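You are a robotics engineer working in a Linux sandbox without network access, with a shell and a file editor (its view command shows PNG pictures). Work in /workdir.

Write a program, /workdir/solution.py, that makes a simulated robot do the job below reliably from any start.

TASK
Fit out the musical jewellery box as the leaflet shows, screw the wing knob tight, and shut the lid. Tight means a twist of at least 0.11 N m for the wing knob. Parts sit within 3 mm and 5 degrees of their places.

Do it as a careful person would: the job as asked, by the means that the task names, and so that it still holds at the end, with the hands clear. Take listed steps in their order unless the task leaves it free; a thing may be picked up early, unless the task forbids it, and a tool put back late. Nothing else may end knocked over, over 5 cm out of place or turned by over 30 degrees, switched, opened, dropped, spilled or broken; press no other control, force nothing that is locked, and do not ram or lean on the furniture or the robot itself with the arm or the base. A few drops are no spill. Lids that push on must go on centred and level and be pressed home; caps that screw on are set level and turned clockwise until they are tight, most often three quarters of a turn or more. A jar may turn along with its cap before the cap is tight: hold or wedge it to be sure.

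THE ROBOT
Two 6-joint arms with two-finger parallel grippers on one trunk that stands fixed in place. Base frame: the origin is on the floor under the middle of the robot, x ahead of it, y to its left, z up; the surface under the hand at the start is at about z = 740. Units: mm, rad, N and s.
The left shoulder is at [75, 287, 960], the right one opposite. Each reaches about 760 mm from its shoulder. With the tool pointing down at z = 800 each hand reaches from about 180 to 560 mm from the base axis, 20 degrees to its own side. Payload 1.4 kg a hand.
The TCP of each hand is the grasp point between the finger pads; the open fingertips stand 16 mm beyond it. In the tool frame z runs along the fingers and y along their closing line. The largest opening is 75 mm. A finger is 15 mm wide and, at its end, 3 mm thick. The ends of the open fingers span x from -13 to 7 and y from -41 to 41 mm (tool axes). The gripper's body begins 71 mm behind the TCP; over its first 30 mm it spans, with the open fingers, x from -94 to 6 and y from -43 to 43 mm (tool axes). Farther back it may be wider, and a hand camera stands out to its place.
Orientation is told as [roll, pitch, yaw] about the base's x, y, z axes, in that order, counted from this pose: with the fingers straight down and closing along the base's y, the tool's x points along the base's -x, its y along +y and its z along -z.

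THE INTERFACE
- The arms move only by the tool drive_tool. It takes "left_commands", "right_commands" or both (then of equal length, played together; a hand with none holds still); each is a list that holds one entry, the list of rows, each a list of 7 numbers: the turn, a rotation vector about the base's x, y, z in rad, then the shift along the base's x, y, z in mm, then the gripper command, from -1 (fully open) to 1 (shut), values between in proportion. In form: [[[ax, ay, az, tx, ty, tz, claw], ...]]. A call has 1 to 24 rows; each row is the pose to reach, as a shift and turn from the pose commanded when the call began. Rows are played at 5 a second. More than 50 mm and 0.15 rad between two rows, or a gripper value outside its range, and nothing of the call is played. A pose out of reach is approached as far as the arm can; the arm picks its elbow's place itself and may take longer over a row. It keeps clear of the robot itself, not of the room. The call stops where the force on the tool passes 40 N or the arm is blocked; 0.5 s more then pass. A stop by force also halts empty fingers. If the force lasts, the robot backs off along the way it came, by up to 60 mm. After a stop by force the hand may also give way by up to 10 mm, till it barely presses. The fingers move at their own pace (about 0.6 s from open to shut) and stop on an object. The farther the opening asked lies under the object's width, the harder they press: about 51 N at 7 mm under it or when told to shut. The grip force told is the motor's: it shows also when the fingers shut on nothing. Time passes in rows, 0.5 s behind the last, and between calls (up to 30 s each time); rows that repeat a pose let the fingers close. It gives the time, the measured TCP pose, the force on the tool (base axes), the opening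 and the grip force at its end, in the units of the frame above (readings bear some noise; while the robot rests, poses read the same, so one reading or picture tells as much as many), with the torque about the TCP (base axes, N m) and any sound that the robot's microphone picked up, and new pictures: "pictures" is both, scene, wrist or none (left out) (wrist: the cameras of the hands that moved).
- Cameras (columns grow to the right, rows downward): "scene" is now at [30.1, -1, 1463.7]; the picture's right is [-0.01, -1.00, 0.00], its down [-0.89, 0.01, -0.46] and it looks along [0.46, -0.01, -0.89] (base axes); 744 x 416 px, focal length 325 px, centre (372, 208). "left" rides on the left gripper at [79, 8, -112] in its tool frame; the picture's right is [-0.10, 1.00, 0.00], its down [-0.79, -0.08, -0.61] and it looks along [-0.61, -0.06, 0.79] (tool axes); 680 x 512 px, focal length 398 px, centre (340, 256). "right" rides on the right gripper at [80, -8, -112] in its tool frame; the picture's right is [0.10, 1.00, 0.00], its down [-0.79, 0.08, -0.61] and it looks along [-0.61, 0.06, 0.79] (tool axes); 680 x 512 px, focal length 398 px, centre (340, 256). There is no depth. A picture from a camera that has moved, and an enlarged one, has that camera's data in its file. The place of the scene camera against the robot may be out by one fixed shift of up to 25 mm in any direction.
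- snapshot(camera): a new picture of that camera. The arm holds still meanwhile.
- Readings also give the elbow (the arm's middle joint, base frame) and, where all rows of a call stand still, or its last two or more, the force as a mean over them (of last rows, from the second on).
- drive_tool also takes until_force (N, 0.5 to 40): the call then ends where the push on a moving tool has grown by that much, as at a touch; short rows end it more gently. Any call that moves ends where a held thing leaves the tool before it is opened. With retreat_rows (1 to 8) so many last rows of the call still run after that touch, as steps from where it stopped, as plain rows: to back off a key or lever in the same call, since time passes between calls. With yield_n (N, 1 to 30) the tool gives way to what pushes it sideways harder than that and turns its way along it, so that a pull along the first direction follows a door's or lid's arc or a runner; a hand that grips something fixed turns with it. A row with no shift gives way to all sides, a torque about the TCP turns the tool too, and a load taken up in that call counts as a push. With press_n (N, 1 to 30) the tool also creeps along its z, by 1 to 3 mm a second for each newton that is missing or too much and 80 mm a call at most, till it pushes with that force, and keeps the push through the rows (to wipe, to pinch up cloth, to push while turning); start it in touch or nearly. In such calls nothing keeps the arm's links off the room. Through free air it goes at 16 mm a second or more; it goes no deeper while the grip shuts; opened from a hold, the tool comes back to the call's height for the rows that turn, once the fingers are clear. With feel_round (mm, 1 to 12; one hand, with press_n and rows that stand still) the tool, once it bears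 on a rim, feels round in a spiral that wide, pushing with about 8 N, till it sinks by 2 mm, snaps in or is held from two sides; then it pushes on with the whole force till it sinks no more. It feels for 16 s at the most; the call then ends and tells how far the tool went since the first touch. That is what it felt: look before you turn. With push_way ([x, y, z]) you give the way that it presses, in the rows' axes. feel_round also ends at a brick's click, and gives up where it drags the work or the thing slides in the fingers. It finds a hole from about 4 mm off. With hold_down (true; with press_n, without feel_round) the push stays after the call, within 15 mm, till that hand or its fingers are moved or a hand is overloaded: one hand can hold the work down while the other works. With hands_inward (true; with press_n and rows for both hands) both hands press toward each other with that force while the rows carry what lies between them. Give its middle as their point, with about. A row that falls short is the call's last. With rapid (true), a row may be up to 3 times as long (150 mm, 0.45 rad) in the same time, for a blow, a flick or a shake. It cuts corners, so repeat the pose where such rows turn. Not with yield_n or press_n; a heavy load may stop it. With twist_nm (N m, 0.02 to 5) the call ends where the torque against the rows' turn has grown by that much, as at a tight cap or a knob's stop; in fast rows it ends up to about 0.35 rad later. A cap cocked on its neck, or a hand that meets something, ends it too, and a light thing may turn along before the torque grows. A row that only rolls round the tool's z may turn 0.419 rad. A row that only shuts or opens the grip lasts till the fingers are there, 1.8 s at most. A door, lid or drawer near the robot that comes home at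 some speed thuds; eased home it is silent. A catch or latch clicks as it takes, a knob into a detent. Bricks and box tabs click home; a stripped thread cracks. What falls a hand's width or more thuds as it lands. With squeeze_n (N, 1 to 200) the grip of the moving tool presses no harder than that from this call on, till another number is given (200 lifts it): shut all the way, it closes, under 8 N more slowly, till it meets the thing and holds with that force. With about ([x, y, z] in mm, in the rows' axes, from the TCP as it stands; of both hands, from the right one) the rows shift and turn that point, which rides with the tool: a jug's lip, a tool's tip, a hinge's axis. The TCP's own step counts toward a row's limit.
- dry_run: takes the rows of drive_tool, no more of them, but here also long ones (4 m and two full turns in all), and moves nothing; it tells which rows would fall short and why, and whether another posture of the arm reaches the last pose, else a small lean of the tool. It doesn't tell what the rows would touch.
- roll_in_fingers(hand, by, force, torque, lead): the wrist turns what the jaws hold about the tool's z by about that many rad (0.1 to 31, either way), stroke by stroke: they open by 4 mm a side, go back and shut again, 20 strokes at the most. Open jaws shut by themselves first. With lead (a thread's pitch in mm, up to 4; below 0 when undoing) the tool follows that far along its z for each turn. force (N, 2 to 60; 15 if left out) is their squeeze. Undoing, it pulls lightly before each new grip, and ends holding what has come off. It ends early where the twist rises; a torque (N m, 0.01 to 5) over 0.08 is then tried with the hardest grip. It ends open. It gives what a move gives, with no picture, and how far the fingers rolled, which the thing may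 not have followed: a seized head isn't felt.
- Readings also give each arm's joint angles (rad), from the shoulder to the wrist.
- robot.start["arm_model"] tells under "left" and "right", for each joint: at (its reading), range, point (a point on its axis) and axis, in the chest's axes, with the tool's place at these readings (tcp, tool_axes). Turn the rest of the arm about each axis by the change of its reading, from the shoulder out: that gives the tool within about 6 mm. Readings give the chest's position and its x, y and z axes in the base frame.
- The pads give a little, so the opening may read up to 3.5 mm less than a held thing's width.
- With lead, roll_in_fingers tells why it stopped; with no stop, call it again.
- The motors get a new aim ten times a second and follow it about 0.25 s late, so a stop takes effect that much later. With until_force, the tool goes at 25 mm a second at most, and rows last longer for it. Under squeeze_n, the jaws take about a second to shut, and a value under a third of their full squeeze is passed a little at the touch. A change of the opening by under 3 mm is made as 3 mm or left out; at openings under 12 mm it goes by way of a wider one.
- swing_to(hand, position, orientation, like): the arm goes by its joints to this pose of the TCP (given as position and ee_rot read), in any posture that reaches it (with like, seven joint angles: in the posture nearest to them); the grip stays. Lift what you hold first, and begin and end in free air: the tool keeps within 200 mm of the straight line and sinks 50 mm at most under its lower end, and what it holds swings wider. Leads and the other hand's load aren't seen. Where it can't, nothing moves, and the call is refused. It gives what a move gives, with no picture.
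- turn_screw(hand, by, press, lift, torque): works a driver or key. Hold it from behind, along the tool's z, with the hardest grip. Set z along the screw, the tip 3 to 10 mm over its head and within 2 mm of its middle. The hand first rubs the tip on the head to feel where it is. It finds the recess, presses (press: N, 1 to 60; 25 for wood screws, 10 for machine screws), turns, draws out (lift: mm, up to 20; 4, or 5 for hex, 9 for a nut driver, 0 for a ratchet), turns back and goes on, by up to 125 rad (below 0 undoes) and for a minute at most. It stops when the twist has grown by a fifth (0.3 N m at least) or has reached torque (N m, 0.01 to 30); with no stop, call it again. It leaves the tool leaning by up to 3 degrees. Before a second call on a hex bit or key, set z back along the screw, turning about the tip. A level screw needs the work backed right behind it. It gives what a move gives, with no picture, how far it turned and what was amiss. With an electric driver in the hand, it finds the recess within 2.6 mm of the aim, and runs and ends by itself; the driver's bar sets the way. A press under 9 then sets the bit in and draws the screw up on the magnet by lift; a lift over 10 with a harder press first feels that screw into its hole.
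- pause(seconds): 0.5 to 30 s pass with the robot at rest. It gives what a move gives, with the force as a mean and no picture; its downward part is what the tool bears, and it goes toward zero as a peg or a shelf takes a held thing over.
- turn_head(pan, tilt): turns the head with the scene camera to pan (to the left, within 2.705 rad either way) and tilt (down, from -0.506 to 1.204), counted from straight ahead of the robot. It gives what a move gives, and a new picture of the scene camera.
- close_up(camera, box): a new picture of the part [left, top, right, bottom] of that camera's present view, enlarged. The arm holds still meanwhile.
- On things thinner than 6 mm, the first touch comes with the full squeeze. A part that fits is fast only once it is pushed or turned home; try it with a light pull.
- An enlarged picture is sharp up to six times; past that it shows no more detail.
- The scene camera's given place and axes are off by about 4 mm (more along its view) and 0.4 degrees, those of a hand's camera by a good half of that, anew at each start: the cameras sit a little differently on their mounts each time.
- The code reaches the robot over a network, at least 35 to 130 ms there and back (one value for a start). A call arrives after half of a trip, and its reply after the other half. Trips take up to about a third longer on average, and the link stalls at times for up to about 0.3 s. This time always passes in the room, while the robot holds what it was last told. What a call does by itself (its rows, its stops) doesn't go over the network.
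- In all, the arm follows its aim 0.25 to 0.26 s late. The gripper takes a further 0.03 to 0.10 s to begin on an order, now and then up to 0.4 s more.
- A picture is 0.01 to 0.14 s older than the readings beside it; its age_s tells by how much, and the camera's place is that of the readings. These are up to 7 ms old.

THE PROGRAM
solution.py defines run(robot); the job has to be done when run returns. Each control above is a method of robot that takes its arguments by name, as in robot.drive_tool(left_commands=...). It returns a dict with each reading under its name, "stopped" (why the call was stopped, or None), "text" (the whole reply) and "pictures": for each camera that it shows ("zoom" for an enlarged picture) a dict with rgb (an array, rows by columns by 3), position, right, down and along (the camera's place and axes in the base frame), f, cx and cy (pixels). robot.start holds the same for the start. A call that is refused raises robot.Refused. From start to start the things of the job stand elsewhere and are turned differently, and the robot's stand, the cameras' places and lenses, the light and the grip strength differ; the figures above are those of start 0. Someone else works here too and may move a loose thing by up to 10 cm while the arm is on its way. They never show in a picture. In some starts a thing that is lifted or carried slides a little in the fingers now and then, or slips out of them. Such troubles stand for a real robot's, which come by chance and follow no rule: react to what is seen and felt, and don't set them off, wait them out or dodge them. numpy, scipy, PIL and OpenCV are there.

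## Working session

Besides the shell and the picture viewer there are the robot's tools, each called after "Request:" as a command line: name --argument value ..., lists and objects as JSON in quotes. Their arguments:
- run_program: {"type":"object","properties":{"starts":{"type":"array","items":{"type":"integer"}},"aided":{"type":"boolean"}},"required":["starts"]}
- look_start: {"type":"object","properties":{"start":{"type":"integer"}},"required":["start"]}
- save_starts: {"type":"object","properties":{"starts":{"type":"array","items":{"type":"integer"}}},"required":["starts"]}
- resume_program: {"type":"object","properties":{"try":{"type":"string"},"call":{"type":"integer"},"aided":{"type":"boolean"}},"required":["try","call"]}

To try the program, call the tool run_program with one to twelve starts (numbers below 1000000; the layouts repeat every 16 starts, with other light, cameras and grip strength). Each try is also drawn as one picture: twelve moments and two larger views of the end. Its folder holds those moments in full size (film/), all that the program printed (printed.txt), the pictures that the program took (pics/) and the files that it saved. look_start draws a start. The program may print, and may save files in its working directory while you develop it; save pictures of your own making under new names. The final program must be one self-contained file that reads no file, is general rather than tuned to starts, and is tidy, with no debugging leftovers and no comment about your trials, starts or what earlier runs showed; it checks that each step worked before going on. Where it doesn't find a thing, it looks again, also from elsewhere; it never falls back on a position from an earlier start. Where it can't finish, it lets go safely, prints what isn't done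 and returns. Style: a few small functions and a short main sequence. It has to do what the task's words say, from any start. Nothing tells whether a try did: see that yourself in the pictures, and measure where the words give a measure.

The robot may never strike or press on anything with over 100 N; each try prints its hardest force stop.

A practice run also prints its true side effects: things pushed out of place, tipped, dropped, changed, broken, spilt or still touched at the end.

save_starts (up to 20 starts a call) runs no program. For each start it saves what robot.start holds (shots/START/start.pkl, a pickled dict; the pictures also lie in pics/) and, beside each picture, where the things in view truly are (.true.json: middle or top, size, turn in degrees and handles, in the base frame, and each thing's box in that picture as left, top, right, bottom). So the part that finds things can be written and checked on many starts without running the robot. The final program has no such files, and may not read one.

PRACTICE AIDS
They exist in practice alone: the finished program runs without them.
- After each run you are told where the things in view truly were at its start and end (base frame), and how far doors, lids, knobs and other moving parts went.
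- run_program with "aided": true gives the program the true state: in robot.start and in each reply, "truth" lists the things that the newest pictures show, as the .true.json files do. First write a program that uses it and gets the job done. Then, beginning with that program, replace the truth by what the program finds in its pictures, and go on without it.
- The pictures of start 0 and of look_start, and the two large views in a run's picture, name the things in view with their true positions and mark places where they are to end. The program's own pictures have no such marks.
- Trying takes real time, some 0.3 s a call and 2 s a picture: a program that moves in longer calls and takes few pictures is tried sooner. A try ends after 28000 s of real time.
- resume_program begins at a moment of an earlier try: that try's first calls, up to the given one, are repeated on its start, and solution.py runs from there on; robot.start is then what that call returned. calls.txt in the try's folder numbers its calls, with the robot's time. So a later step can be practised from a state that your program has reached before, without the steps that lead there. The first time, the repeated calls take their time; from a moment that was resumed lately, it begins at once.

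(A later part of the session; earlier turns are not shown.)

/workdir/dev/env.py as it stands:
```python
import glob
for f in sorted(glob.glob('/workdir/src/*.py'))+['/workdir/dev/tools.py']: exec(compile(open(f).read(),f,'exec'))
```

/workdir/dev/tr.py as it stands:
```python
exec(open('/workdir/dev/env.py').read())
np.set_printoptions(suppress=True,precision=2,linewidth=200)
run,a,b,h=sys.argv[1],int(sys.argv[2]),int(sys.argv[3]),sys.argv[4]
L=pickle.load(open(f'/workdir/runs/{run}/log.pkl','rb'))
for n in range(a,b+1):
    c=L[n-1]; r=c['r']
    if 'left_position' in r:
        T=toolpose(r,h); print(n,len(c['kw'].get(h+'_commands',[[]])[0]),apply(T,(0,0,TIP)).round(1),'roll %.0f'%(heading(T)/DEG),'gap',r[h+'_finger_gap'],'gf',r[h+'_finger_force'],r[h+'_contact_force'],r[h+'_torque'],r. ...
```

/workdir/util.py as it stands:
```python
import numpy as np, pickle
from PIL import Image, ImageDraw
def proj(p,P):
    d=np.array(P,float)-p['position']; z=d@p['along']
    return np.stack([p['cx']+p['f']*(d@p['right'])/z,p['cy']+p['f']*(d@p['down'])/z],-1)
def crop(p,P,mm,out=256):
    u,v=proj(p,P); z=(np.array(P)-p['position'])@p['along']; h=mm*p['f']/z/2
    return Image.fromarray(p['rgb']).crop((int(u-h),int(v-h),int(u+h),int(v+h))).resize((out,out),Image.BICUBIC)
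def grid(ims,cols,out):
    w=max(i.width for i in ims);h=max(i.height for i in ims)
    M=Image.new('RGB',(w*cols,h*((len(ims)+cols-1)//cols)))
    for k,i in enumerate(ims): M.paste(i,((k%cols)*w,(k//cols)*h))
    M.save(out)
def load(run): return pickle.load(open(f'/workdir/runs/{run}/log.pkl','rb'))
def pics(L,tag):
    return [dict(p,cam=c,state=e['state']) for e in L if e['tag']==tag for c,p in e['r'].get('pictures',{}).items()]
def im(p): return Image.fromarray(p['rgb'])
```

```bash
cd /workdir; grep -v -E " (held|sight|CHECKPOINT) " runs/039_start31/notes.txt | cut -c1-170 | head -70
```

```text
0 0s STEP fit the long divider
12 7s survey ['cover']
17 29s learn left 0.78 [4.4 8.3 6.2 -0.2 -0.7 -0.4]
23 43s learn right 0.70 [6.0 11.0 -1.1 -0.8 -0.3 0.9]
23 43s way long divider 10.92 [('right', 50, 5.1, 25.1, 0), ('right', 50, 5.1, 12.1, 0)]
43 67s seize 4.10 5.10
46 71s way long divider 8.34 [('right', False, 5.1, 0, 0), ('right', 50, 5.1, 12.1, 0)]
60 91s peck [0.0 0.2 -1.2 -0.2 -0.0 -0.0] 25.87 [0.3 1.2 25.9 0.5 -0.0 0.2]
72 103s peck [-0.2 -0.4 -0.6 0.1 0.1 -0.0] -0.14 [0.7 -0.8 -0.1 0.0 0.2 0.0]
73 103s release [-0.1 0.5 0.2 0.3 -0.2 0.4]
78 109s inspect long divider 0.82 [0.6 -2.5 0.7 -0.3 -0.6 -0.2]
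79 109s TRUTH long divider [ 0.  0. 19.] 0 {'tilt': 0, 'foot_top_z': [746.0, 772.0]}
79 109s STEP fit the short divider
79 109s way short divider 5.23 [('right', 30, 5.1, 25.1, 0), ('right', 30, 5.1, 12.1, 0)]
96 134s seize 4.10 5.10
99 137s way short divider 4.14 [('right', False, 5.1, 0, 0), ('right', 30, 5.1, 12.1, 0)]
118 161s peck [0.2 0.2 -0.3 -0.1 0.1 0.1] -0.13 [-0.2 -0.1 -0.1 -0.4 0.6 0.1]
119 161s release [0.5 -0.0 -0.2 -0.4 1.0 0.6]
124 168s inspect short divider 0.74 [-0.6 -0.3 2.1 -0.5 -0.4 0.1]
125 168s TRUTH short divider [35.   0.6 19. ] 0 {'tilt': 0, 'foot_top_z': [746.0, 772.0]}
125 168s STEP fit the short divider
125 168s way short divider 5.38 [('left', 30, 5.1, 25.1, 0), ('left', 30, 5.1, 12.1, 0)]
139 193s seize 4.10 5.10
142 196s way short divider 4.46 [('left', False, 5.1, 0, 0), ('left', 31, 5.1, 12.1, 0)]
166 227s peck [0.1 -0.2 -0.5 -0.4 -0.3 -0.0] 0.98 [-0.8 -0.3 1.0 0.4 0.2 -0.1]
167 227s release [-0.9 -0.9 1.1 0.4 0.7 -0.3]
172 234s inspect short divider 0.82 [-0.7 -0.5 0.9 0.2 0.7 -0.1]
173 234s TRUTH short divider [-35.   -0.6  19. ] 0 {'tilt': 0, 'foot_top_z': [746.0, 772.0]}
173 234s STEP fit the movement
173 234s way movement 7.68 [('right', 10, 26, 46, 0), ('right', 10, 26, 42, 0)]
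189 264s seize 24.70 26
192 267s way movement 7.48 [('right', False, 26, 0, 0), ('right', 10, 26, 42, 0)]
200 281s way movement 5.28 [('right', 30, 26, 46, 0), ('right', 30, 26, 33, 0)]
211 298s seize 24.70 26
214 301s way movement 4.18 [('right', False, 26, 0, 0), ('right', 29, 26, 33, 0)]
233 331s peck [5.9 -6.5 11.7 -1.6 -1.4 -0.5] 25.49 [6.3 -6.8 25.5 -1.7 -1.0 -0.6]
250 348s peck [-1.2 -0.0 -2.2 -0.3 0.6 0.1] 11.46 [2.1 1.0 11.5 -0.1 0.1 -0.2]
265 363s peck [-0.1 -1.3 -1.4 -0.3 0.5 -0.1] 1.17 [0.4 -1.0 1.2 -0.1 0.3 -0.0]
266 363s release [0.2 0.7 0.6 -0.0 -0.5 0.1]
271 371s inspect movement 0.64 [-0.7 0.7 1.1 -0.0 -0.5 -0.3]
272 371s TRUTH music movement [-0.5 30.  23. ] 0 {'tilt': 0, 'foot_top_z': [746.0, 781.0]}
272 371s STEP fit the cover
283 380s survey ['cover']
287 397s learn left 0.77 [3.0 -2.5 -0.4 -0.1 -0.1 -0.2]
292 412s learn right 0.70 [-6.3 5.4 -2.7 -0.2 0.5 0.0]
295 426s search left [array([488., 248., 753.])]
295 426s way cover 7.03 [('left', 0, 62, 75, 0), ('left', 0, 62, 75, 0)]
307 444s seize 61.50 62
310 448s way cover 6.78 [('left', False, 62, 0, 0), ('left', 0, 62, 75, 0)]
318 461s way cover 4.62 [('right', 20, 62, 75, 0), ('right', 20, 62, 69, 3)]
341 494s seize 61.00 62
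344 498s TRUTH lid [180.0] [([514.0, -83.0, 757.0], -91.0)]
364 519s survey []
368 536s learn left 0.74 [0.2 -1.0 7.2 -0.7 -0.2 -0.2]
373 550s learn right 0.70 [-0.5 -0.7 -1.9 -0.3 0.1 -0.0]
373 550s way cover inf None
373 550s TROUBLE no hand can move the cover
374 550s TRUTH lid [180.0] [([514.0, -83.0, 757.0], -91.0)]
375 559s way cover inf None
375 559s TROUBLE no hand can move the cover
376 559s TRUTH lid [180.0] [([514.0, -83.0, 757.0], -91.0)]
377 565s way cover inf None
377 565s TROUBLE no hand can move the cover
378 565s TRUTH lid [180.0] [([514.0, -83.0, 757.0], -91.0)]
379 571s way cover inf None
379 571s TROUBLE no hand can move the cover
380 571s TRUTH lid [180.0] [([514.0, -83.0, 757.0], -91.0)]
381 578s way cover inf None
381 578s TROUBLE no hand can move the cover
382 578s TRUTH lid [180.0] [([514.0, -83.0, 757.0], -91.0)]
```

```bash
cd /workdir; ls runs | tr '\n' ' '; echo; grep -E "thread|probe|tight |TRUTH wing|inspect wing|hold " runs/*/notes.txt | cut -c1-200 | head -80; ls old; grep -n -A28 "^def thread_on" old/src_291716/j_moves.py
```

```text
002_start1 003_start0 004_start0 004_start1 004_start2 004_start3 004_start4 004_start5 004_start6 004_start7 005_start10 005_start11 005_start12 005_start13 005_start14 005_start15 005_start8 005_start9 006_start0 007_start0 008_start0 008_start16 009_start1 010_start1 011_start0 012_start100 012_start101 012_start102 012_start103 012_start104 012_start105 012_start106 012_start107 013_start0 014_start1 014_start13 015_start13 015_start26 016_start1 016_start9 017_start15 017_start7 018_start15 018_start7 019_start1 019_start7 020_start1 020_start7 021_start0 021_start1 022_start1 023_start1 024_start1 025_start6 026_start0 026_start4 026_start6 026_start8 027_start0 027_start4 028_start0 028_start4 029_start0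 029_start1 029_start12 029_start13 029_start14 029_start15 029_start2 029_start3 030_start1 030_start2 030_start7 030_start9 031_start9 032_start2 033_start2 034_start7 035_start1 035_start6 035_start8 036_start1 037_start8 038_start0 038_start4 038_start6 038_start8 039_start20 039_start22 039_start27 039_start31 tmp 
runs/030_start1/notes.txt:355 557s thread [0.7, -0.1, 1.6] [-0.5 0.4 -2.0 0.1 0.1 0.0]
runs/030_start1/notes.txt:357 565s thread [3.1, 1.2, 3.8] [0.7 -1.5 -2.8 0.3 -0.1 -179.4]
runs/030_start1/notes.txt:362 570s inspect wing knob 0.65 [-0.4 0.2 -1.6 -0.7 -0.7 -0.6]
runs/030_start1/notes.txt:363 570s TRUTH wing knob [ 0.3 37.  51. ] 31 {'tilt': 0, 'foot_top_z': [778.0, 804.0]}
runs/030_start1/notes.txt:369 580s inspect wing knob 0.73 [-0.6 0.6 -0.6 -0.0 -0.3 -0.4]
runs/030_start1/notes.txt:534 841s tight 1 0.33 []
runs/030_start1/notes.txt:538 844s inspect wing knob 0.28 [-0.1 -0.7 -1.7 -0.1 0.1 0.6]
runs/030_start1/notes.txt:539 844s TRUTH wing knob [ 0.  38.1 47. ] 4 {'tilt': 0, 'foot_top_z': [774.0, 799.0]}
runs/030_start2/notes.txt:372 639s thread [-0.2, -0.6, 4.1] [-0.6 -1.4 2.5 -0.2 0.1 -0.2]
runs/030_start2/notes.txt:374 647s thread [3.1, 2.1, 4.7] [0.4 0.4 0.0 0.4 0.3 -179.7]
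runs/030_start2/notes.txt:379 652s inspect wing knob 0.57 [-0.3 0.7 -1.0 1.4 1.3 -0.7]
runs/030_start2/notes.txt:380 652s TRUTH wing knob [-0.7 37.  51. ] 30 {'tilt': 0, 'foot_top_z': [778.0, 804.0]}
runs/030_start2/notes.txt:386 661s inspect wing knob 0.54 [-0.6 1.1 -0.0 -0.5 -0.5 0.5]
runs/030_start2/notes.txt:551 914s tight 2 0.32 []
runs/030_start2/notes.txt:555 918s inspect wing knob 0.26 [-4.3 -1.3 -4.1 -0.1 -0.2 0.8]
runs/030_start2/notes.txt:556 918s TRUTH wing knob [ 1. 29. 57.] -11 {'tilt': 12, 'foot_top_z': [783.0, 811.0]}
runs/030_start7/notes.txt:358 617s thread [-0.9, -0.6, 2.0] [-0.9 1.0 -0.2 0.2 0.0 0.1]
runs/030_start7/notes.txt:359 622s thread [-4.9, -4.6, 2.4] [-0.3 0.2 -0.4 -0.0 0.5 -95.5]
runs/030_start7/notes.txt:364 627s inspect wing knob 0.58 [-0.4 1.4 0.4 0.0 -0.3 -0.8]
runs/030_start7/notes.txt:365 627s TRUTH wing knob [ 0.7 38.  51. ] 24 {'tilt': 0, 'foot_top_z': [779.0, 804.0]}
runs/030_start7/notes.txt:372 643s inspect wing knob 0.65 [0.4 -0.5 -1.5 0.3 -0.4 -1.1]
runs/030_start7/notes.txt:433 742s inspect wing knob 0.32 [-0.1 -1.2 -1.1 -0.1 0.4 0.2]
runs/030_start7/notes.txt:458 782s inspect wing knob 0.35 [0.3 -1.1 -1.5 0.1 -0.1 -0.8]
runs/030_start7/notes.txt:484 822s inspect wing knob 0.62 [-0.1 -0.4 -1.9 -0.1 -0.9 -0.4]
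runs/030_start7/notes.txt:551 930s inspect wing knob 0.28 [0.4 -0.7 -1.3 -0.6 0.1 -0.6]
runs/030_start7/notes.txt:573 966s tight 7 0.29 []
runs/030_start7/notes.txt:577 970s inspect wing knob 0.26 [-0.8 0.7 -0.2 -0.6 0.1 -0.5]
runs/030_start7/notes.txt:578 970s TRUTH wing knob [-0.4 37.1 47. ] 13 {'tilt': 0, 'foot_top_z': [774.0, 799.0]}
runs/030_start9/notes.txt:430 748s thread [2.2, 1.7, 5.3] [0.7 1.6 3.2 0.2 -0.1 0.0]
runs/030_start9/notes.txt:432 755s thread [1.8, 0.8, 6.8] [-3.0 1.8 2.5 -0.5 0.4 -179.0]
runs/030_start9/notes.txt:437 760s inspect wing knob 0.17 [2.4 0.5 -0.0 -0.2 0.1 -0.6]
runs/030_start9/notes.txt:445 776s inspect wing knob 0.15 [1.2 1.8 -1.0 -0.7 0.4 -0.6]
runs/030_start9/notes.txt:741 1264s inspect wing knob 0.14 [-1.5 -3.9 -3.2 0.5 0.2 0.3]
runs/030_start9/notes.txt:1037 1752s inspect wing knob 0.13 [-1.3 -3.9 -3.0 0.7 -0.1 -0.3]
runs/030_start9/notes.txt:1333 2242s inspect wing knob 0.15 [-2.5 -4.0 -3.0 0.4 -0.1 -0.3]
runs/030_start9/notes.txt:1629 2738s inspect wing knob 0.14 [-2.4 -4.1 -2.8 0.6 -0.1 -0.0]
runs/030_start9/notes.txt:1928 3237s inspect wing knob 0.12 [-1.3 -2.9 -2.1 0.5 -0.1 -0.1]
runs/039_start20/notes.txt:386 589s thread 0.88 [-5.3, 1.1, 2.8] [4.2 1.2 -0.4 0.8 -0.5 -95.9]
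runs/039_start20/notes.txt:389 595s probe 4.13 [array([5.3, 1.1, 0.2]), array([ 2.3, -1.6,  1. ]), array([-1. ,  2.2,  0.1])]
runs/039_start20/notes.txt:394 600s inspect wing knob 0.14 [1.8 0.0 -0.3 0.0 0.2 0.0]
runs/039_start20/notes.txt:401 612s inspect wing knob 0.21 [-3.0 -1.4 0.6 0.2 -0.8 1.9]
runs/039_start27/notes.txt:475 723s thread 3.97 [-5.1, -5.2, 2.9] [1.6 0.2 3.6 0.5 0.0 -95.5]
runs/039_start27/notes.txt:478 729s probe 6.82 [array([ 2.7, -1.2,  5. ]), array([4.9, 3.6, 0.7]), array([5.3, 2.1, 1.4])]
k_lid.py
src_1535
src_291716
src_291830
```

```bash
cd /workdir; cat dev/fg.py; python3 dev/tr.py 039_start20 363 394 left | cut -c1-170;  sed -n '/^363/,/^395/p' runs/039_start20/notes.txt | cut -c1-150; ls runs/039_start20/fit3[6-9]*
```

```text
import sys,glob
sys.path.insert(0,'/workdir')
from util import *
run=sys.argv[1]; fs=sorted(glob.glob(f'/workdir/runs/{run}/fit*.jpg'),key=lambda f:int(f.split('_')[-1][:-4]))
w=int(sys.argv[2]); sel=[f for f in fs if any(int(f.split('/fit')[-1][:3])==int(a) for a in sys.argv[3:])] if len(sys.argv)>3 else fs
ims=[]
for f in sel:
    i=Image.open(f).resize((w,w*512//680),Image.LANCZOS); ImageDraw.Draw(i).text((3,3),f.split('/')[-1],fill=(255,255,0)); ims.append(i)
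grid(ims,min(len(ims),1400//w),'/tmp/a.png')
364 13 [562.6  63.6 875. ] roll -176 gap 3.2 gf 30.5 [-6.0, 3.5, -1.1] [-0.04, -0.01, -0.05]  
365 5 [560.3  61.8 847.4] roll -176 gap 3.2 gf 31.0 [0.2, -1.0, 1.6] [0.03, 0.07, -0.02]  
367 5 [557.8  61.7 814.5] roll -176 gap 3.2 gf 30.8 [0.9, -0.4, 0.8] [-0.01, 0.06, -0.03]  
369 4 [554.1  61.2 803.5] roll -176 gap 3.2 gf 30.7 [6.0, -2.5, -0.2] [-0.01, 0.08, 0.02]  
370 2 [555.2  63.8 802.2] roll -176 gap 3.2 gf 30.5 [-1.0, 0.3, -0.4] [-0.02, -0.06, 0.0]  
371 2 [555.6  64.3 802.3] roll -176 gap 3.2 gf 30.6 [0.6, -1.0, 0.3] [-0.02, -0.05, 0.0]  
372 2 [553.2  62.2 800.4] roll -176 gap 3.2 gf 30.6 [2.4, -2.2, -0.2] [0.02, 0.05, -0.01]  
373 4 [559.7  56.7 809.8] roll -176 gap 3.2 gf 31.0 [-1.3, 0.0, 0.1] [0.04, -0.06, -0.03]  
374 2 [559.1  62.5 808.2] roll -176 gap 3.2 gf 31.1 [-2.1, 1.9, 0.2] [0.01, -0.01, 0.01]  
375 2 [559.2  57.1 809.1] roll -176 gap 3.2 gf 30.2 [2.3, -2.1, -0.2] [0.04, 0.03, -0.01]  
376 2 [559.5  61.5 807.4] roll -175 gap 3.2 gf 30.5 [2.8, -1.3, 0.2] [0.02, 0.07, 0.0]  
377 2 [558.3  60.8 806.8] roll -176 gap 3.2 gf 30.8 [0.9, -0.6, -0.1] [0.04, -0.03, 0.03]  
378 2 [555.8  59.9 805.4] roll -176 gap 3.2 gf 30.7 [3.1, -1.4, -0.4] [-0.01, 0.03, -0.03]  
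379 3 [558.1  59.5 810.2] roll -176 gap 3.2 gf 30.9 [2.5, -0.3, 1.3] [0.0, -0.01, 0.02]  
380 2 [558.2  59.7 809.9] roll -176 gap 3.2 gf 30.7 [3.8, -1.8, 0.2] [0.04, 0.03, 0.0]  
381 2 [557.   60.4 806.2] roll -176 gap 3.2 gf 30.7 [1.4, -1.4, 0.3] [0.01, 0.04, -0.02]  
382 2 [559.3  59.4 804.1] roll -176 gap 3.2 gf 31.2 [-0.4, 0.0, -0.8] [-0.01, 0.0, -0.04]  
383 2 [559.9  59.1 804. ] roll -176 gap 3.2 gf 30.6 [0.9, -0.6, 0.5] [0.0, 0.02, -0.03]  
384 2 [560.4  60.3 803.9] roll -176 gap 3.2 gf 31.3 [-1.9, 1.5, 0.1] [0.0, -0.04, 0.04]  
385 2 [560.5  59.8 804. ] roll -176 gap 3.2 gf 30.4 [1.1, -0.3, 0.4] [0.04, 0.04, -0.01]  
386 18 [563.2  59.9 804.3] roll 86 gap 3.2 gf 31.3 [-5.3, 1.1, 2.8] [0.05, -0.03, 0.05]  
387 6 [564.7  59.6 804.7] roll 86 gap 3.2 gf 31.0 [-8.9, 2.5, -0.6] [0.05, -0.06, 0.03]  
388 6 [560.8  57.2 805.8] roll 85 gap 3.2 gf 31.2 [8.3, -2.0, 3.4] [-0.01, 0.01, -0.01]  
389 6 [558.3  60.9 804.6] roll 86 gap 3.2 gf 30.7 [-8.5, 2.7, -0.2] [-0.01, -0.01, 0.02]  
390 1 [558.7  60.3 805.5] roll 86 gap 3.2 gf 31.1 [2.3, -0.1, 0.3] [0.04, 0.01, 0.02]  
391 1 [556.1  61.3 802.2] roll 87 gap 11.2 gf 0.2 [2.6, -1.4, -0.6] [0.01, 0.05, 0.01]  
392 4 [554.8  61.3 804.7] roll 87 gap 11.2 gf 0.1 [1.4, -0.4, -2.0] [0.0, -0.06, -0.03]  
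393 6 [558.4  60.  850.2] roll 86 gap 11.2 gf 0.1 [0.9, -0.5, 1.5] [-0.05, -0.02, -0.05]  
363 554s held 0.70 [1.5 -0.1 0.1 0.0 -0.5 -0.2]
363 554s way wing knob 4.38 [('left', False, 4, 0, 0), ('left', 30, 4, 11, 0)]
366 559s held 0.72 [-0.2 -0.1 0.1 0.0 -0.2 -0.0]
366 559s sight box 0.69 [-1.5 -0.1 0.2 0.6 0.4 0.2]
368 564s held 0.63 [0.3 0.1 -0.1 -0.1 1.0 0.3]
368 564s sight box 0.68 [-0.6 -0.7 0.2 -0.1 0.0 -0.0]
386 589s thread 0.88 [-5.3, 1.1, 2.8] [4.2 1.2 -0.4 0.8 -0.5 -95.9]
389 595s probe 4.13 [array([5.3, 1.1, 0.2]), array([ 2.3, -1.6,  1. ]), array([-1. ,  2.2,  0.1])]
394 600s sight box 0.75 [4.0 -1.3 0.4 -0.6 -0.5 0.0]
394 600s inspect wing knob 0.14 [1.8 0.0 -0.3 0.0 0.2 0.0]
395 600s CHECKPOINT 6 395
runs/039_start20/fit363_73.jpg
runs/039_start20/fit366_74.jpg
runs/039_start20/fit366_75.jpg
runs/039_start20/fit368_76.jpg
runs/039_start20/fit368_77.jpg
runs/039_start20/fit394_78.jpg
runs/039_start20/fit394_79.jpg
runs/039_start20/fit399_80.jpg
```

```bash
cd /workdir; python3 dev/fg.py 039_start20 460 368 394 401; cp /tmp/a.png /tmp/a20.png; python3 dev/tr.py 039_start27 455 481 right | cut -c1-170; sed -n '/^455/,/^482/p' runs/039_start27/notes.txt | cut -c1-150
```

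```text
456 23 [539.4 -39.4 878.8] roll -126 gap 3.0 gf 30.5 [-6.7, -2.8, -1.3] [0.02, -0.08, 0.03]  
457 5 [538.1 -39.2 850.3] roll -126 gap 3.0 gf 30.6 [0.0, 0.3, 1.3] [-0.03, 0.05, 0.0]  
459 5 [539.1 -42.7 816.5] roll -126 gap 3.0 gf 30.0 [-0.2, 0.3, 1.3] [-0.06, 0.05, -0.03]  
461 4 [541.5 -41.2 813.8] roll -126 gap 3.0 gf 30.8 [-5.4, -3.0, -0.3] [0.05, -0.02, 0.03]  
462 2 [542.4 -43.  811.3] roll -127 gap 3.0 gf 30.1 [0.0, 0.5, -0.4] [-0.04, -0.02, -0.02]  
463 2 [542.5 -42.5 810.9] roll -126 gap 3.0 gf 30.5 [-1.6, -0.4, 0.5] [-0.01, -0.01, -0.03]  
464 2 [543.1 -42.9 808.5] roll -127 gap 3.0 gf 30.4 [-0.4, -0.2, 0.1] [-0.04, -0.03, -0.03]  
465 2 [540.8 -43.8 807.4] roll -127 gap 3.0 gf 30.4 [-0.6, 0.2, -0.7] [-0.06, 0.02, -0.05]  
466 2 [541.3 -41.2 808. ] roll -126 gap 3.0 gf 30.5 [-0.8, -0.5, 0.4] [0.03, 0.01, 0.02]  
467 2 [542.7 -44.  808.2] roll -127 gap 3.0 gf 30.8 [0.4, -0.5, -0.1] [0.0, 0.01, 0.04]  
468 2 [539.6 -38.3 808.1] roll -126 gap 3.0 gf 30.6 [-0.7, -0.4, 0.4] [-0.03, 0.0, 0.02]  
469 2 [542.7 -43.9 808.2] roll -127 gap 3.0 gf 31.0 [-1.0, -1.0, 0.0] [-0.02, -0.02, 0.01]  
470 2 [541.  -40.9 808. ] roll -126 gap 3.0 gf 31.2 [-1.1, -0.7, 0.7] [0.0, 0.02, 0.01]  
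471 2 [541.3 -41.4 808.1] roll -126 gap 3.0 gf 30.9 [-0.2, -0.2, 0.6] [0.02, 0.0, 0.04]  
472 2 [544.  -40.1 808.4] roll -126 gap 3.0 gf 30.8 [0.0, -0.5, 0.0] [-0.02, -0.07, -0.02]  
473 2 [542.2 -40.9 807.4] roll -126 gap 3.0 gf 30.5 [-1.6, -2.1, 0.1] [-0.08, 0.01, 0.0]  
474 2 [542.4 -40.9 807.4] roll -126 gap 3.0 gf 30.4 [1.5, 0.3, 1.4] [0.0, 0.05, 0.05]  
475 18 [543.7 -42.2 805.9] roll 136 gap 3.0 gf 30.9 [-5.1, -5.2, 2.9] [0.06, 0.0, 0.04]  
476 6 [544.3 -43.9 807.5] roll 135 gap 3.0 gf 30.7 [5.2, 3.5, 3.9] [0.03, 0.02, -0.01]  
477 6 [547.  -38.7 802.9] roll 136 gap 3.0 gf 30.5 [-6.2, -4.5, -0.3] [0.02, 0.0, 0.03]  
478 6 [547.2 -40.3 803.8] roll 135 gap 3.0 gf 30.6 [6.0, 4.4, 3.9] [-0.01, 0.0, -0.02]  
479 1 [547.1 -40.6 803.8] roll 135 gap 3.0 gf 31.0 [0.0, 0.1, 0.9] [0.03, 0.03, -0.03]  
480 1 [547.1 -40.5 803.9] roll 135 gap 10.7 gf 0.0 [0.0, -1.6, 0.2] [0.0, 0.04, -0.02]  
481 4 [549.9 -39.1 819.5] roll 135 gap 10.7 gf 0.0 [-4.2, -3.4, 0.2] [0.03, -0.01, 0.02]  
455 689s held 0.45 [1.3 -0.2 0.7 0.1 -0.8 0.3]
455 689s way wing knob 4.29 [('right', False, 4, 0, 0), ('right', 29, 4, 11, 0)]
458 697s held 0.52 [0.3 -0.1 0.4 0.0 0.6 -0.3]
458 697s sight box 0.67 [0.9 -1.8 -2.7 0.2 0.2 -0.1]
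460 701s held 0.52 [-0.7 0.4 0.2 -0.1 -1.2 -0.1]
460 701s sight box 0.65 [-0.1 0.8 0.2 -0.0 -0.1 -0.1]
475 723s thread 3.97 [-5.1, -5.2, 2.9] [1.6 0.2 3.6 0.5 0.0 -95.5]
478 729s probe 6.82 [array([ 2.7, -1.2,  5. ]), array([4.9, 3.6, 0.7]), array([5.3, 2.1, 1.4])]
481 733s TROUBLE the right hand does not reach there
482 733s TRUTH lid [180.0] [([503.0, -44.0, 757.0], -96.0)]
```

View /tmp/a20.png

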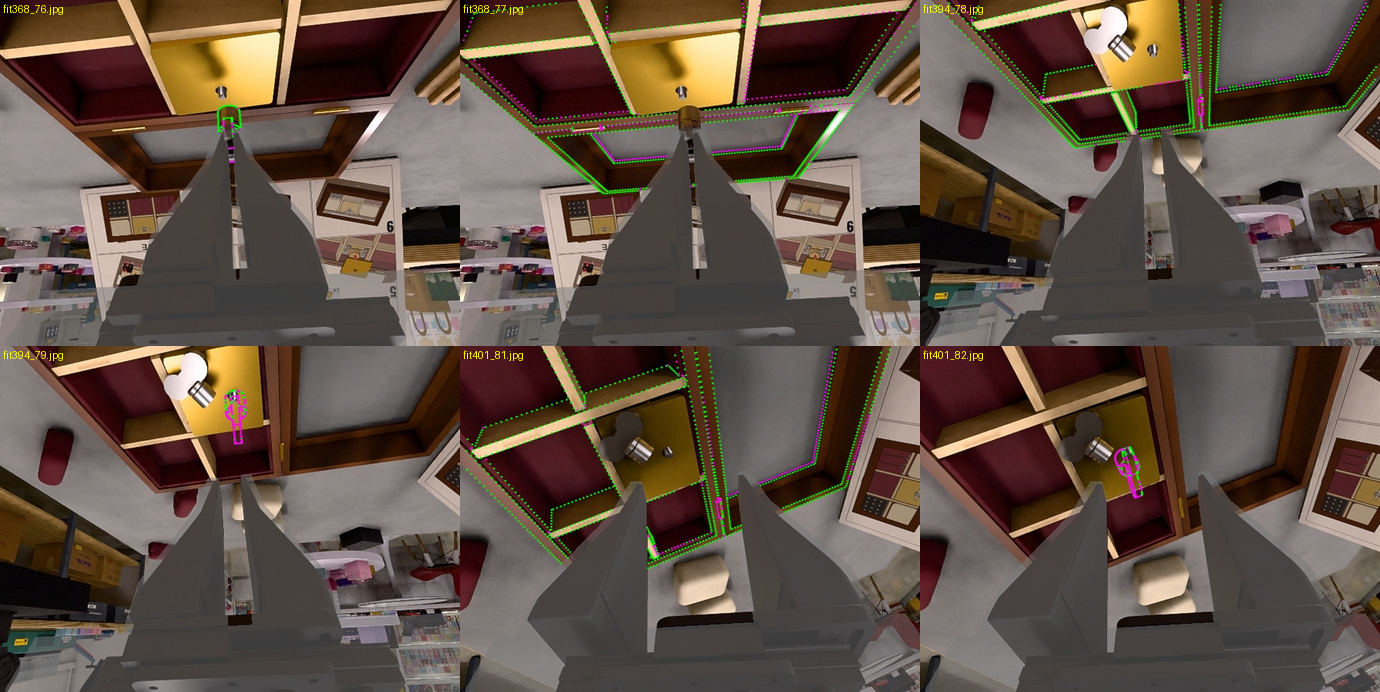

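```bash
cd /workdir; grep -l -i -E "knob" dev/e*.py; for f in dev/e1[0-8].py; do echo "== $f $(wc -l <$f)"; head -3 $f | cut -c1-160; done; grep -l -E "feel_round|press_n|roll_in|yield_n" dev/*.py old/*/*.py; grep -n -B2 -A22 "twist" old/src_1535/j_moves.py | sed -n 1,90p
```

```text
dev/e1.py
dev/e11.py
dev/e12.py
dev/e6.py
== dev/e10.py 41
def run(robot):
    L=Link(robot)
    try:
== dev/e11.py 20
def run(robot):
    b=Bench(robot)
    try:
== dev/e12.py 25
def run(robot):
    b=restore(robot,BLOB); h=b.hands[1]; L=b.link
    try:
== dev/e13.py 12
def run(robot):
    b=Bench(robot)
    try:
== dev/e14.py 6
def run(robot):
    b=Bench(robot)
    try:
== dev/e15.py 31
def feel(hand,n=9,width=5):
    t0=hand.link.state['time']
    r=hand.link.call('drive_tool',**{f'{hand.side}_commands':[[[0]*6+[hand.claw]]*2]},press_n=n,feel_round=width,push_way=[0,0,-1])
== dev/e16.py 18

def run(robot):
    b=Bench(robot); b.park(*b.hands); rng=np.random.default_rng(0); pt=move(z=TIP+10)
== dev/e17.py 21
def run(robot):
    b=Bench(robot); b.survey()
    try:
== dev/e18.py 15
def run(robot):
    b=Bench(robot); b.park(*b.hands); h=b.hands[0]; out=[]; rng=np.random.default_rng(1)
    b.go(h,flat(380,200,0,950)@DOWN)
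dev/e15.py
```

```bash
cd /workdir; for r in runs/0{06,07,08,09,10,11,19,20,21,22,23,24,25,26,27,28,29}_*; do echo "$r $(wc -l < $r/calls.txt) $(grep -c -E 'press_n' $r/calls.txt) $(grep -c feel_round $r/calls.txt) $(grep -c roll_in $r/calls.txt) $(grep -c -i knob $r/printed.txt)"; done; cat dev/e4.py | cut -c1-220 | head -60
```

```text
runs/006_start0 83 0 0 0 2
runs/007_start0 167 0 0 0 0
runs/008_start0 125 0 0 0 0
runs/008_start16 125 0 0 0 0
runs/009_start1 240 0 0 0 0
runs/010_start1 144 0 0 0 0
runs/011_start0 187 0 0 0 1
runs/019_start1 58 0 0 0 0
runs/019_start7 60 0 0 0 0
runs/020_start1 245 0 0 0 0
runs/020_start7 67 0 0 0 0
runs/021_start0 160 0 0 0 0
runs/021_start1 258 0 0 0 0
runs/022_start1 293 0 0 0 0
runs/023_start1 376 0 0 0 0
runs/024_start1 390 0 0 0 0
runs/025_start6     
runs/026_start0 74 0 0 0 0
runs/026_start4 59 0 0 0 0
runs/026_start6 43 0 0 0 0
runs/026_start8 84 0 0 0 0
runs/027_start0 29 0 0 0 0
runs/027_start4 62 0 0 0 0
runs/028_start0 62 0 0 0 0
runs/028_start4 59 0 0 0 0
runs/029_start0 13 0 0 0 0
runs/029_start1 13 0 0 0 0
runs/029_start12 13 0 0 0 0
runs/029_start13 13 0 0 0 0
runs/029_start14 14 0 0 0 0
runs/029_start15 12 0 0 0 0
runs/029_start2 13 0 0 0 0
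runs/029_start3 13 0 0 0 0
class A:
    def __init__(s,R,h): s.R=R; s.h=h; s.aim=s.read(); s.claw=-1
    def read(s):
        T=move(*s.R.state[s.h+'_position']); T[:3,:3]=Rotation.from_euler('xyz',s.R.state[s.h+'_ee_rot']).as_matrix(); return T@DOWN
    def q(s): return joints(s.h,s.read())
    def play(s,qs,**kw):
        P=[forward(s.h,q) for q in qs]
        for i in range(0,len(P),24):
            rows=[list(np.roll(between(s.aim,T),3))+[s.claw] for T in P[i:i+24]]
            r=s.R.drive_tool(**{s.h+'_commands':[rows]},**kw); s.aim=P[i:i+24][-1]
            ex=[k for k in r if 'reach' in k]
            if r['stopped'] or ex: print('!!',r['stopped'],[r[k] for k in ex]); s.aim=s.read(); return r
        return r
    def go(s,T,step=22):
        q0,q1=s.q(),joints(s.h,T); d=between(s.read(),T)
        n=int(np.ceil(max(norm(d[:3])/step,norm(d[3:])/0.075,2)))+1
        u=np.sign(q1-q0)*SLACK*np.minimum(1,np.abs(q1-q0)/0.01)*.85
        u0=joints(s.h,s.aim)-q0
        t=np.arange(1,n+1)/n; t=t*t*(3-2*t)*.6+.4*t
        return s.play([q0+(u+u0)/2]+[q0+(q1-q0)*a+u for a in t]+[q1+u])
    def settle(s,T,rec,n=8,mode=0):
        qt=joints(s.h,T); prev=None
        for it in range(n):
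            q=s.q(); e=qt-q; u=joints(s.h,s.aim)-q
            rec.append((it,between(s.read(),T),e,u,q))
            sg=np.sign(e); act=np.abs(e)>np.array([.0005,.0005,.0007,.001,.001,.002])
            stuck=(np.abs(q-prev)<0.3*np.abs(e)) if prev is not None else np.zeros(6,bool)
            push=np.where(sg*u>0.6*SLACK,sg*u+stuck*0.1*SLACK,0.7*SLACK)
            un=np.where(act,sg*push+e*0.9,0.5*u)
            prev=q; s.play([q+un]*(1+mode))
def run(robot):
    R=Rec(robot); rec=[]
    try:
        a=A(R,'right'); rng=np.random.default_rng(0)
        for k in range(16):
            while True:
                T=flat(*(np.array([400,-200])+rng.uniform(-1,1,2)*[110,130]),rng.uniform(-.9,.9),850)@turn('y',rng.uniform(-.4,0))@DOWN
                if leeway(joints('right',T))>.08: break
            a.go(T); r=[]; a.settle(T,r,mode=k%2); rec.append(r)
            T=raised(T,-8); a.go(T,4); r=[]; a.settle(T,r,n=5,mode=k%2); rec.append(r)
    finally: R.save(); pickle.dump(rec,open('rec.pkl','wb'))bash: runs/025_start6/calls.txt: No such file or directory
grep: runs/025_start6/calls.txt: No such file or directory
grep: runs/025_start6/calls.txt: No such file or directory
grep: runs/025_start6/calls.txt: No such file or directory
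grep: runs/025_start6/printed.txt: No such file or directory
```

```bash
cd /workdir; cat dev/e15.py | cut -c1-240; cat dev/e12.py | cut -c1-240; cat dev/e16.py | cut -c1-240; for r in 031_start9 032_start2 033_start2 034_start7; do echo "== $r"; tail -n 25 runs/$r/notes.txt | cut -c1-330; done
```

```text
def feel(hand,n=9,width=5):
    t0=hand.link.state['time']
    r=hand.link.call('drive_tool',**{f'{hand.side}_commands':[[[0]*6+[hand.claw]]*2]},press_n=n,feel_round=width,push_way=[0,0,-1])
    note('feel %.0fs'%(r['time']-t0),{k:v for k,v in r.items() if k not in('text','pictures','truth') and not k.startswith(('left_','right_','chest','head','time'))},hand.reading('contact_force'))
    return r
def bring_in(bench, hold):
    hand, thing, kind = hold.hand, hold.hand.load, hold.hand.load.kind
    seat = inv(bench.box.pose) @ hold.place
    def tool(height): return raised(bench.box.pose @ seat @ inv(hand.held), height)
    bench.reach(hand, tool(0))
    offs=[(2.5,0),(0,-2.5),(-2,2),(0,0)] if not(kind is SHORT and seat[0,3]<0) and kind is not WORKS else [(2,2)]
    for k,(x,y) in enumerate(offs):
        for height, reach in ((kind.entry + 24, 15), (kind.entry + 9, 4))[k>0:]:
            hand.glide(tool(height)); hand.resync()
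            bench.sight(hand, bench.box, reach)
        hand.glide(move(x,y)@tool(kind.entry + 3), 3)
        note('over',(x,y),between(tool(kind.entry), hand.pose))
        aim=hand.aim
        r=feel(hand)
        if k==0 and kind is SHORT: note(r['text'])
        note('after',between(tool(0), hand.pose))
        hand.aim,hand.in_step=hand.read,False
        hand.link.drive({hand:[hand.aim]*2})
        note('rest',between(tool(0), hand.pose),hand.reading('contact_force'))
    if kind.twist:
        hand.follow(list(takewhile(lambda q: leeway(q) > 0.02, (hand.solve(hand.pose@hand.held@turn('z',-a)@inv(hand.held)) for a in np.radians(range(0, 181, 6))))), 3)
        seat = flat(*seat[:2, 3], heading(inv(bench.box.pose) @ hand.pose @ hand.held), seat[2, 3])
    thing.holder, thing.slot, thing.pose = bench.box, seat, bench.box.pose @ seat
    let_go(hand, hold.gap); hand.resync()
_run=run
def run(robot): _run(robot,last=7)
def run(robot):
    b=restore(robot,BLOB); h=b.hands[1]; L=b.link
    try:
        knob=h.pose@h.held; slot=inv(b.box.pose)@knob; yaw=np.round(heading(slot)/np.pi)*np.pi
        tool=lambda z,a=0: b.box.pose@flat(0,37.5,yaw-a*DEG,z)@inv(h.held)
        def show(k,pic=True):
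            K=inv(b.box.pose)@h.pose@h.held; r=L.call('snapshot',camera='right') if pic else {}; t=truth(r,'wing knob'); bx=truth(r,'jewellery box')
            print(k,K[:3,3].round(1),'%.1f'%((yaw-heading(K))/DEG%360),'lag %.1f'%(between(h.aim,h.read)[5]/DEG),h.reading('contact_force'),h.reading('torque')[2],h.gap,L.state.get('sound') or '',t and (t[0]['centre'][2],t[0]['yaw']),bx and
        h.glide(tool(45),3); h.settle(tool(45),.6); h.glide(tool(37),1.5); z=40
        tight=False
        for k in range(19):
            for a in ((0,) if k<11 else range(0,180,20)):
                n=180 if k<11 else 20
                h.follow([h.solve(tool(z,c)) for c in np.linspace(a,a+n,n//8+2)[1:]],3)
                tq=abs(h.reading('torque')[2]); lag=between(h.aim,h.read)[5]/DEG
                if (a+n==180 and k>8) or tq>.12 or lag>1.8: show('%d %d'%(k,a+n))
                tight+=tq>.16
                if tight>3: break
            z=(inv(b.box.pose)@h.pose@h.held)[2,3]
            h.slacken(); h.grip(40)
            if tight>3 or k==18: break
            h.follow([h.solve(tool(z,c)) for c in np.linspace(180,0,23)[1:]]); h.slacken(); h.grip(0,30)
        h.glide(raised(h.pose,25)); show('off'); L.call('close_up',camera='right',box=[240,100,440,250])
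    except Trouble as t: print(t)
    finally: save()

def run(robot):
    b=Bench(robot); b.park(*b.hands); rng=np.random.default_rng(0); pt=move(z=TIP+10)
    for h in b.hands:
        s=SIDE[h.side]
        for x,y,lean,roll in ((430,-100,0.3,0),(330,-150,0,1.2),(500,-50,0.4,-1.0),(380,0,0.2,0.5)):
            T=flat(x,y*s,bearing(h,move(x,y*s)),900)@turn('y',-lean)@turn('z',roll)@DOWN
            b.go(h,raised(T,20)); h.glide(T,3); E=[]
            for k in range(10):
                e=between(h.pose@pt,T@pt); E.append(norm(e[:2]))
                if norm(e*(1,1,0.4,15,15,60))<0.6: break
                h.tap(e,pt)
            F=[]; Z=[]
            for k in range(14):
                e=between(h.pose@pt,T@pt); F.append(norm(e[:2])); Z.append(e[2]); e[2]=-np.clip(3.2-3*norm(e[:2]),0,2.2); h.tap(e,pt)
            note(h.side,'settle',np.round(E,1).tolist(),'\n   lat',np.round(F,1).tolist(),'\n   z',np.round(Z,1).tolist(),between(h.pose,T),(h.jolt*1e3).round().astype(int).tolist())
        b.park(h)
    save()
== 031_start9
171 469s held 0.77 [0.1 -0.2 -1.1 -0.0 0.2 -0.6]
171 469s way cover inf None
171 469s TROUBLE no hand can move the cover
172 469s TRUTH lid [] [([395.0, -162.0, 757.0], -82.0)]
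174 471s held 0.78 [0.1 -0.0 -0.2 -0.2 0.1 -0.1]
174 471s way cover inf None
174 471s TROUBLE no hand can move the cover
175 471s TRUTH lid [] [([395.0, -162.0, 757.0], -82.0)]
177 474s held 0.78 [0.0 0.0 -0.1 -0.1 0.1 -0.1]
177 474s way cover inf None
177 474s TROUBLE no hand can move the cover
178 474s TRUTH lid [] [([395.0, -162.0, 757.0], -82.0)]
180 477s held 0.79 [0.1 0.0 -0.1 -0.1 0.0 -0.1]
197 497s survey []
201 514s learn left 0.50 [-2.4 -1.9 7.6 -0.6 0.0 -0.0]
201 514s TROUBLE the box is not where it was
202 514s TRUTH lid [180.0] [([395.0, -162.0, 757.0], -82.0)]
215 528s survey []
219 546s learn left 0.50 [-2.5 -2.3 7.9 -0.7 0.0 -0.1]
219 546s TROUBLE the box is not where it was
220 546s TRUTH lid [180.0] [([395.0, -162.0, 757.0], -82.0)]
233 560s survey []
237 577s learn left 0.49 [-2.6 -2.3 7.9 -0.6 0.0 -0.1]
237 577s TROUBLE the box is not where it was
238 577s TRUTH lid [180.0] [([395.0, -162.0, 757.0], -82.0)]
== 032_start2
== 033_start2
== 034_start7
24 36s left settle [1.7, 0.7, 1.0, 1.0, 1.0, 0.3] 
   lat [0.3, 0.3, 0.9, 0.8, 0.5, 1.3, 1.7, 2.4, 0.6, 0.2, 0.8, 0.2, 0.7, 0.7] 
   z [1.0, 3.7, 5.3, 5.2, 6.7, 7.3, 7.3, 7.4, 7.5, 8.7, 9.4, 10.7, 13.1, 14.3] [-0.0 0.3 14.7 -0.4 -0.7 0.1] [[3, 34, 24, 21, 16, 16], [-3, 45, 22, 32, 16, 19]]
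46 62s left settle [1.0, 2.2, 2.8, 0.7, 1.4, 0.6, 0.3] 
   lat [0.3, 0.5, 0.8, 0.7, 0.9, 1.3, 0.5, 1.1, 0.7, 1.0, 0.9, 0.5, 0.9, 0.4] 
   z [-0.4, 1.1, 1.9, 2.9, 3.6, 4.9, 5.0, 6.0, 6.8, 8.3, 9.5, 9.4, 11.6, 12.6] [-1.2 1.0 14.1 -0.1 -0.3 0.1] [[6, 24, 18, 14, 15, 16], [-3, 33, 22, 21, 16, 17]]
63 85s left settle [0.9, 0.3] 
   lat [0.3, 0.3, 0.8, 0.7, 0.6, 0.1, 0.7, 0.7, 0.2, 0.2, 0.1, 0.3, 0.5, 1.7] 
   z [-1.0, -1.0, -1.0, -0.8, 0.1, 1.9, 2.2, 2.3, 4.2, 5.3, 6.6, 9.1, 10.2, 12.9] [0.4 -0.6 14.2 -0.3 -0.7 -0.2] [[7, 45, 7, 17, 20, 16], [2, 33, 22, 25, 16, 20]]
85 111s left settle [1.6, 0.2, 0.7, 0.6, 0.7, 0.4, 0.3] 
   lat [0.3, 2.3, 0.4, 0.6, 1.0, 0.8, 0.5, 0.9, 0.6, 0.8, 0.2, 0.6, 0.8, 0.6] 
   z [-0.1, 1.8, 1.7, 6.0, 8.7, 8.6, 8.6, 9.8, 9.7, 11.0, 11.3, 12.6, 13.2, 13.2] [-0.8 0.4 14.2 -0.6 -0.7 0.0] [[4, 37, 21, 17, 20, 16], [8, 55, 22, 23, 20, 18]]
107 143s right settle [1.3, 1.2, 0.7, 0.2] 
   lat [0.2, 0.1, 0.8, 1.5, 0.8, 1.0, 0.6, 0.2, 0.5, 0.7, 2.2, 1.2, 0.8, 0.4] 
   z [0.3, 0.7, 0.9, 2.0, 2.0, 1.9, 1.8, 3.9, 5.9, 7.2, 10.0, 9.9, 9.9, 12.6] [-0.5 -0.1 14.6 0.4 -0.8 -0.0] [[5, 32, 19, 19, 15, 16], [5, 41, 22, 25, 13, 16]]
126 166s right settle [1.0, 1.0, 1.0, 0.5] 
   lat [0.5, 0.4, 0.3, 0.9, 1.3, 1.7, 1.8, 0.9, 0.6, 0.7, 0.7, 1.0, 1.7, 0.9] 
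   z [-0.2, 1.5, 2.9, 5.6, 6.1, 5.9, 5.7, 5.8, 5.7, 8.7, 8.9, 9.0, 9.1, 8.3] [-0.3 -0.2 8.6 0.1 -0.3 0.0] [[-2, 28, 24, 13, 13, 18], [6, 37, 22, 27, 11, 15]]
148 194s right settle [1.1, 0.8, 1.1, 0.4, 0.2, 0.3, 0.2] 
   lat [0.2, 0.3, 2.2, 1.3, 1.4, 1.1, 1.0, 0.8, 1.1, 0.5, 0.5, 0.7, 0.5, 0.1] 
   z [1.2, 1.4, 0.7, 0.2, -1.0, -0.8, -0.7, -0.2, -0.5, -0.4, -0.4, -0.3, -0.2, 0.1] [0.5 0.1 4.7 0.1 -0.3 -0.1] [[1, 39, 24, 33, 14, 18], [15, 45, 22, 16, 11, 15]]
174 224s right settle [2.2, 1.0, 1.5, 1.0, 1.3, 1.1, 3.8, 1.9, 2.9, 1.8] 
   lat [0.6, 1.0, 0.6, 1.2, 1.1, 0.5, 1.2, 0.5, 1.3, 1.7, 0.2, 0.2, 0.4, 0.9] 
   z [-0.2, 4.0, 3.9, 5.8, 5.7, 5.9, 8.1, 8.8, 10.6, 10.6, 11.6, 12.7, 14.2, 16.2] [-1.7 0.2 16.2 0.7 -0.7 0.1] [[-5, 33, 35, 23, 14, 18], [6, 38, 22, 28, 11, 15]]
```

```bash
cd /workdir; grep -E " (feel|over|after|rest|TRUTH [a-z]+ [a-z]+ \[)" runs/031_start9/notes.txt | cut -c1-420 | head -50; cat runs/032_start2/printed.txt runs/033_start2/printed.txt | cut -c1-300 | head -40; cat runs/024_start1/printed.txt | cut -c1-200 | tail -40
```

```text
23 165s over (2.5, 0) [2.8 -0.2 4.2 -0.1 -0.0 0.0]
24 172s feel 7s {'stopped': 'stopped in row 2 (right hand): it sank and bears again, or is held from two sides; the commanded pose is now the measured one', "right joints allow a turn about the tool's z of": [1.745, -2.443], 'the right tool went since the first touch': [2.5, 0.1, -18.0], 'stopped in row 2 (right hand)': 'it sank and bears again, or is held from two sides; the commanded pose is now the measured one'} 
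24 172s after [8.8 0.9 10.1 2.2 -10.2 0.8]
25 173s rest [8.9 0.9 10.3 2.2 -10.4 0.8] [-1.7, -0.7, 2.2]
29 179s over (0, -2.5) [-1.8 -2.7 3.2 0.0 -0.1 0.1]
30 197s feel 18s {'stopped': None, "right joints allow a turn about the tool's z of": [1.92, -2.269], 'the right tool went since the first touch': [0.5, 0.7, -0.7]} [0.2, 0.9, 8.5]
30 197s after [-2.0 -3.2 25.7 1.5 1.7 2.1]
31 198s rest [-1.9 -3.3 25.6 1.6 1.7 2.3] [0.4, 1.0, 10.2]
35 203s over (-2, 2) [-2.4 -1.1 1.9 -0.5 0.5 -0.0]
36 221s feel 18s {'stopped': None, "right joints allow a turn about the tool's z of": [1.92, -2.443], 'the right tool went since the first touch': [0.8, -0.6, -0.4]} [1.7, 3.1, 12.6]
36 221s after [-0.5 -4.8 26.1 1.6 0.9 -0.6]
37 222s rest [-0.5 -4.9 26.1 1.6 0.9 -0.6] [1.5, 2.4, 12.6]
41 227s over (0, 0) [0.7 -0.3 3.4 0.1 -0.0 -0.2]
42 234s feel 7s {'stopped': 'stopped in row 2 (right hand): it sank and bears again, or is held from two sides; the commanded pose is now the measured one', "right joints allow a turn about the tool's z of": [1.745, -2.443], 'the right tool went since the first touch': [-1.8, -1.0, -17.5], 'stopped in row 2 (right hand)': 'it sank and bears again, or is held from two sides; the commanded pose is now the measured one'
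42 234s after [6.7 1.4 8.6 1.0 -9.0 0.4]
43 235s rest [6.7 1.5 8.7 1.0 -9.0 0.4] [0.0, -0.6, 1.4]
50 240s TRUTH short divider [33.5  8.3 35. ] 1 {'tilt': 14, 'foot_top_z': [748.0, 802.0]}
70 275s over (2, 2) [2.6 0.5 2.3 -0.1 0.2 -0.3]
71 293s feel 18s {'stopped': None, "right joints allow a turn about the tool's z of": [1.571, -2.618], 'the right tool went since the first touch': [0.9, -0.8, -1.6]} [0.3, 2.4, 7.4]
71 293s after [11.1 1.5 22.9 4.4 -5.3 0.8]
72 294s rest [11.1 1.4 22.9 4.4 -5.3 0.8] [1.0, 3.0, 6.8]
79 300s TRUTH short divider [-35.6   5.4  34. ] 12 {'tilt': 13, 'foot_top_z': [748.0, 801.0]}
143 410s over (2, 2) [2.4 -0.5 2.2 0.1 -0.2 -0.2]
144 429s feel 19s {'stopped': None, "right joints allow a turn about the tool's z of": [1.745, -2.443], 'the right tool went since the first touch': [-0.6, -0.3, 0.6]} [2.9, 2.1, 10.2]
144 429s after [5.7 -1.6 10.8 1.5 -1.9 -0.3]
145 430s rest [5.6 -1.6 10.8 1.5 -1.9 -0.3] [3.5, 1.4, 10.8]
152 436s TRUTH music movement [ 0.6 29.1 23. ] 0 {'tilt': 0, 'foot_top_z': [746.0, 781.0]}
5 180 [-2.1 37.3 39.8] 178.8 lag 1.8 [1.0, 1.2, 2.5] 0.07 3.1  (789.0, 93.0) -88.0
9 180 [-2.6 37.1 38.1] 178.9 lag 1.7 [0.4, 0.5, 0.8] 0.07 3.1  (788.0, 93.0) -88.0
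10 180 [-2.5 37.2 37.6] 178.9 lag 1.6 [0.4, 1.0, 0.1] 0.03 3.1  (787.0, -87.0) -88.0
11 100 [-0.1 35.1 37. ] 99.1 lag 1.9 [-1.3, -0.6, 3.1] 0.03 3.1  (787.0, 173.0) -88.0
11 120 [-0.8 35.7 36.9] 119.0 lag 2.0 [-1.7, 0.4, 4.5] 0.09 3.1  (787.0, 153.0) -88.0
11 180 [-2.5 37.3 36.9] 178.6 lag 1.9 [0.0, 1.2, 1.3] 0.15 3.1  (787.0, 94.0) -88.0
12 20 [ 3.3 37.  37.7] 18.1 lag 2.9 [-0.9, -0.9, 2.2] 0.25 3.1  (787.0, 75.0) -88.0
12 40 [ 2.5 36.3 37.9] 37.4 lag 3.7 [-2.5, -2.0, 2.2] 0.37 3.1  (787.0, 56.0) -88.0
12 60 [ 1.9 35.9 37.7] 56.1 lag 5.0 [-3.0, -1.2, 2.0] 0.57 3.4  (787.0, 38.0) -88.0
12 80 [ 1.2 35.5 37.6] 76.3 lag 4.8 [-0.7, 0.0, 0.6] 0.6 4.8  (787.0, 24.0) -90.0
off [ 0.3 35.6 58.3] 75.4 lag 0.2 [0.3, 0.8, -2.3] 0.04 39.8  (787.0, 20.0) -94.0
```

```bash
cd /workdir; python3 dev/fg.py 039_start22 690 105 252; ls runs/039_start22/pics | tail -8; tail -n 8 runs/039_start22/calls.txt | cut -c1-200
```

```text
303_zoom.json
303_zoom.png
304_zoom.json
304_zoom.png
305_right.json
305_right.png
306_right.json
306_right.png
264 333.2 s close_up
265 333.3 s close_up
266 333.4 s close_up
267 333.4 s close_up
268 333.5 s close_up
269 333.6 s close_up
270 344.8 s snapshot
271 344.8 s snapshot
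```

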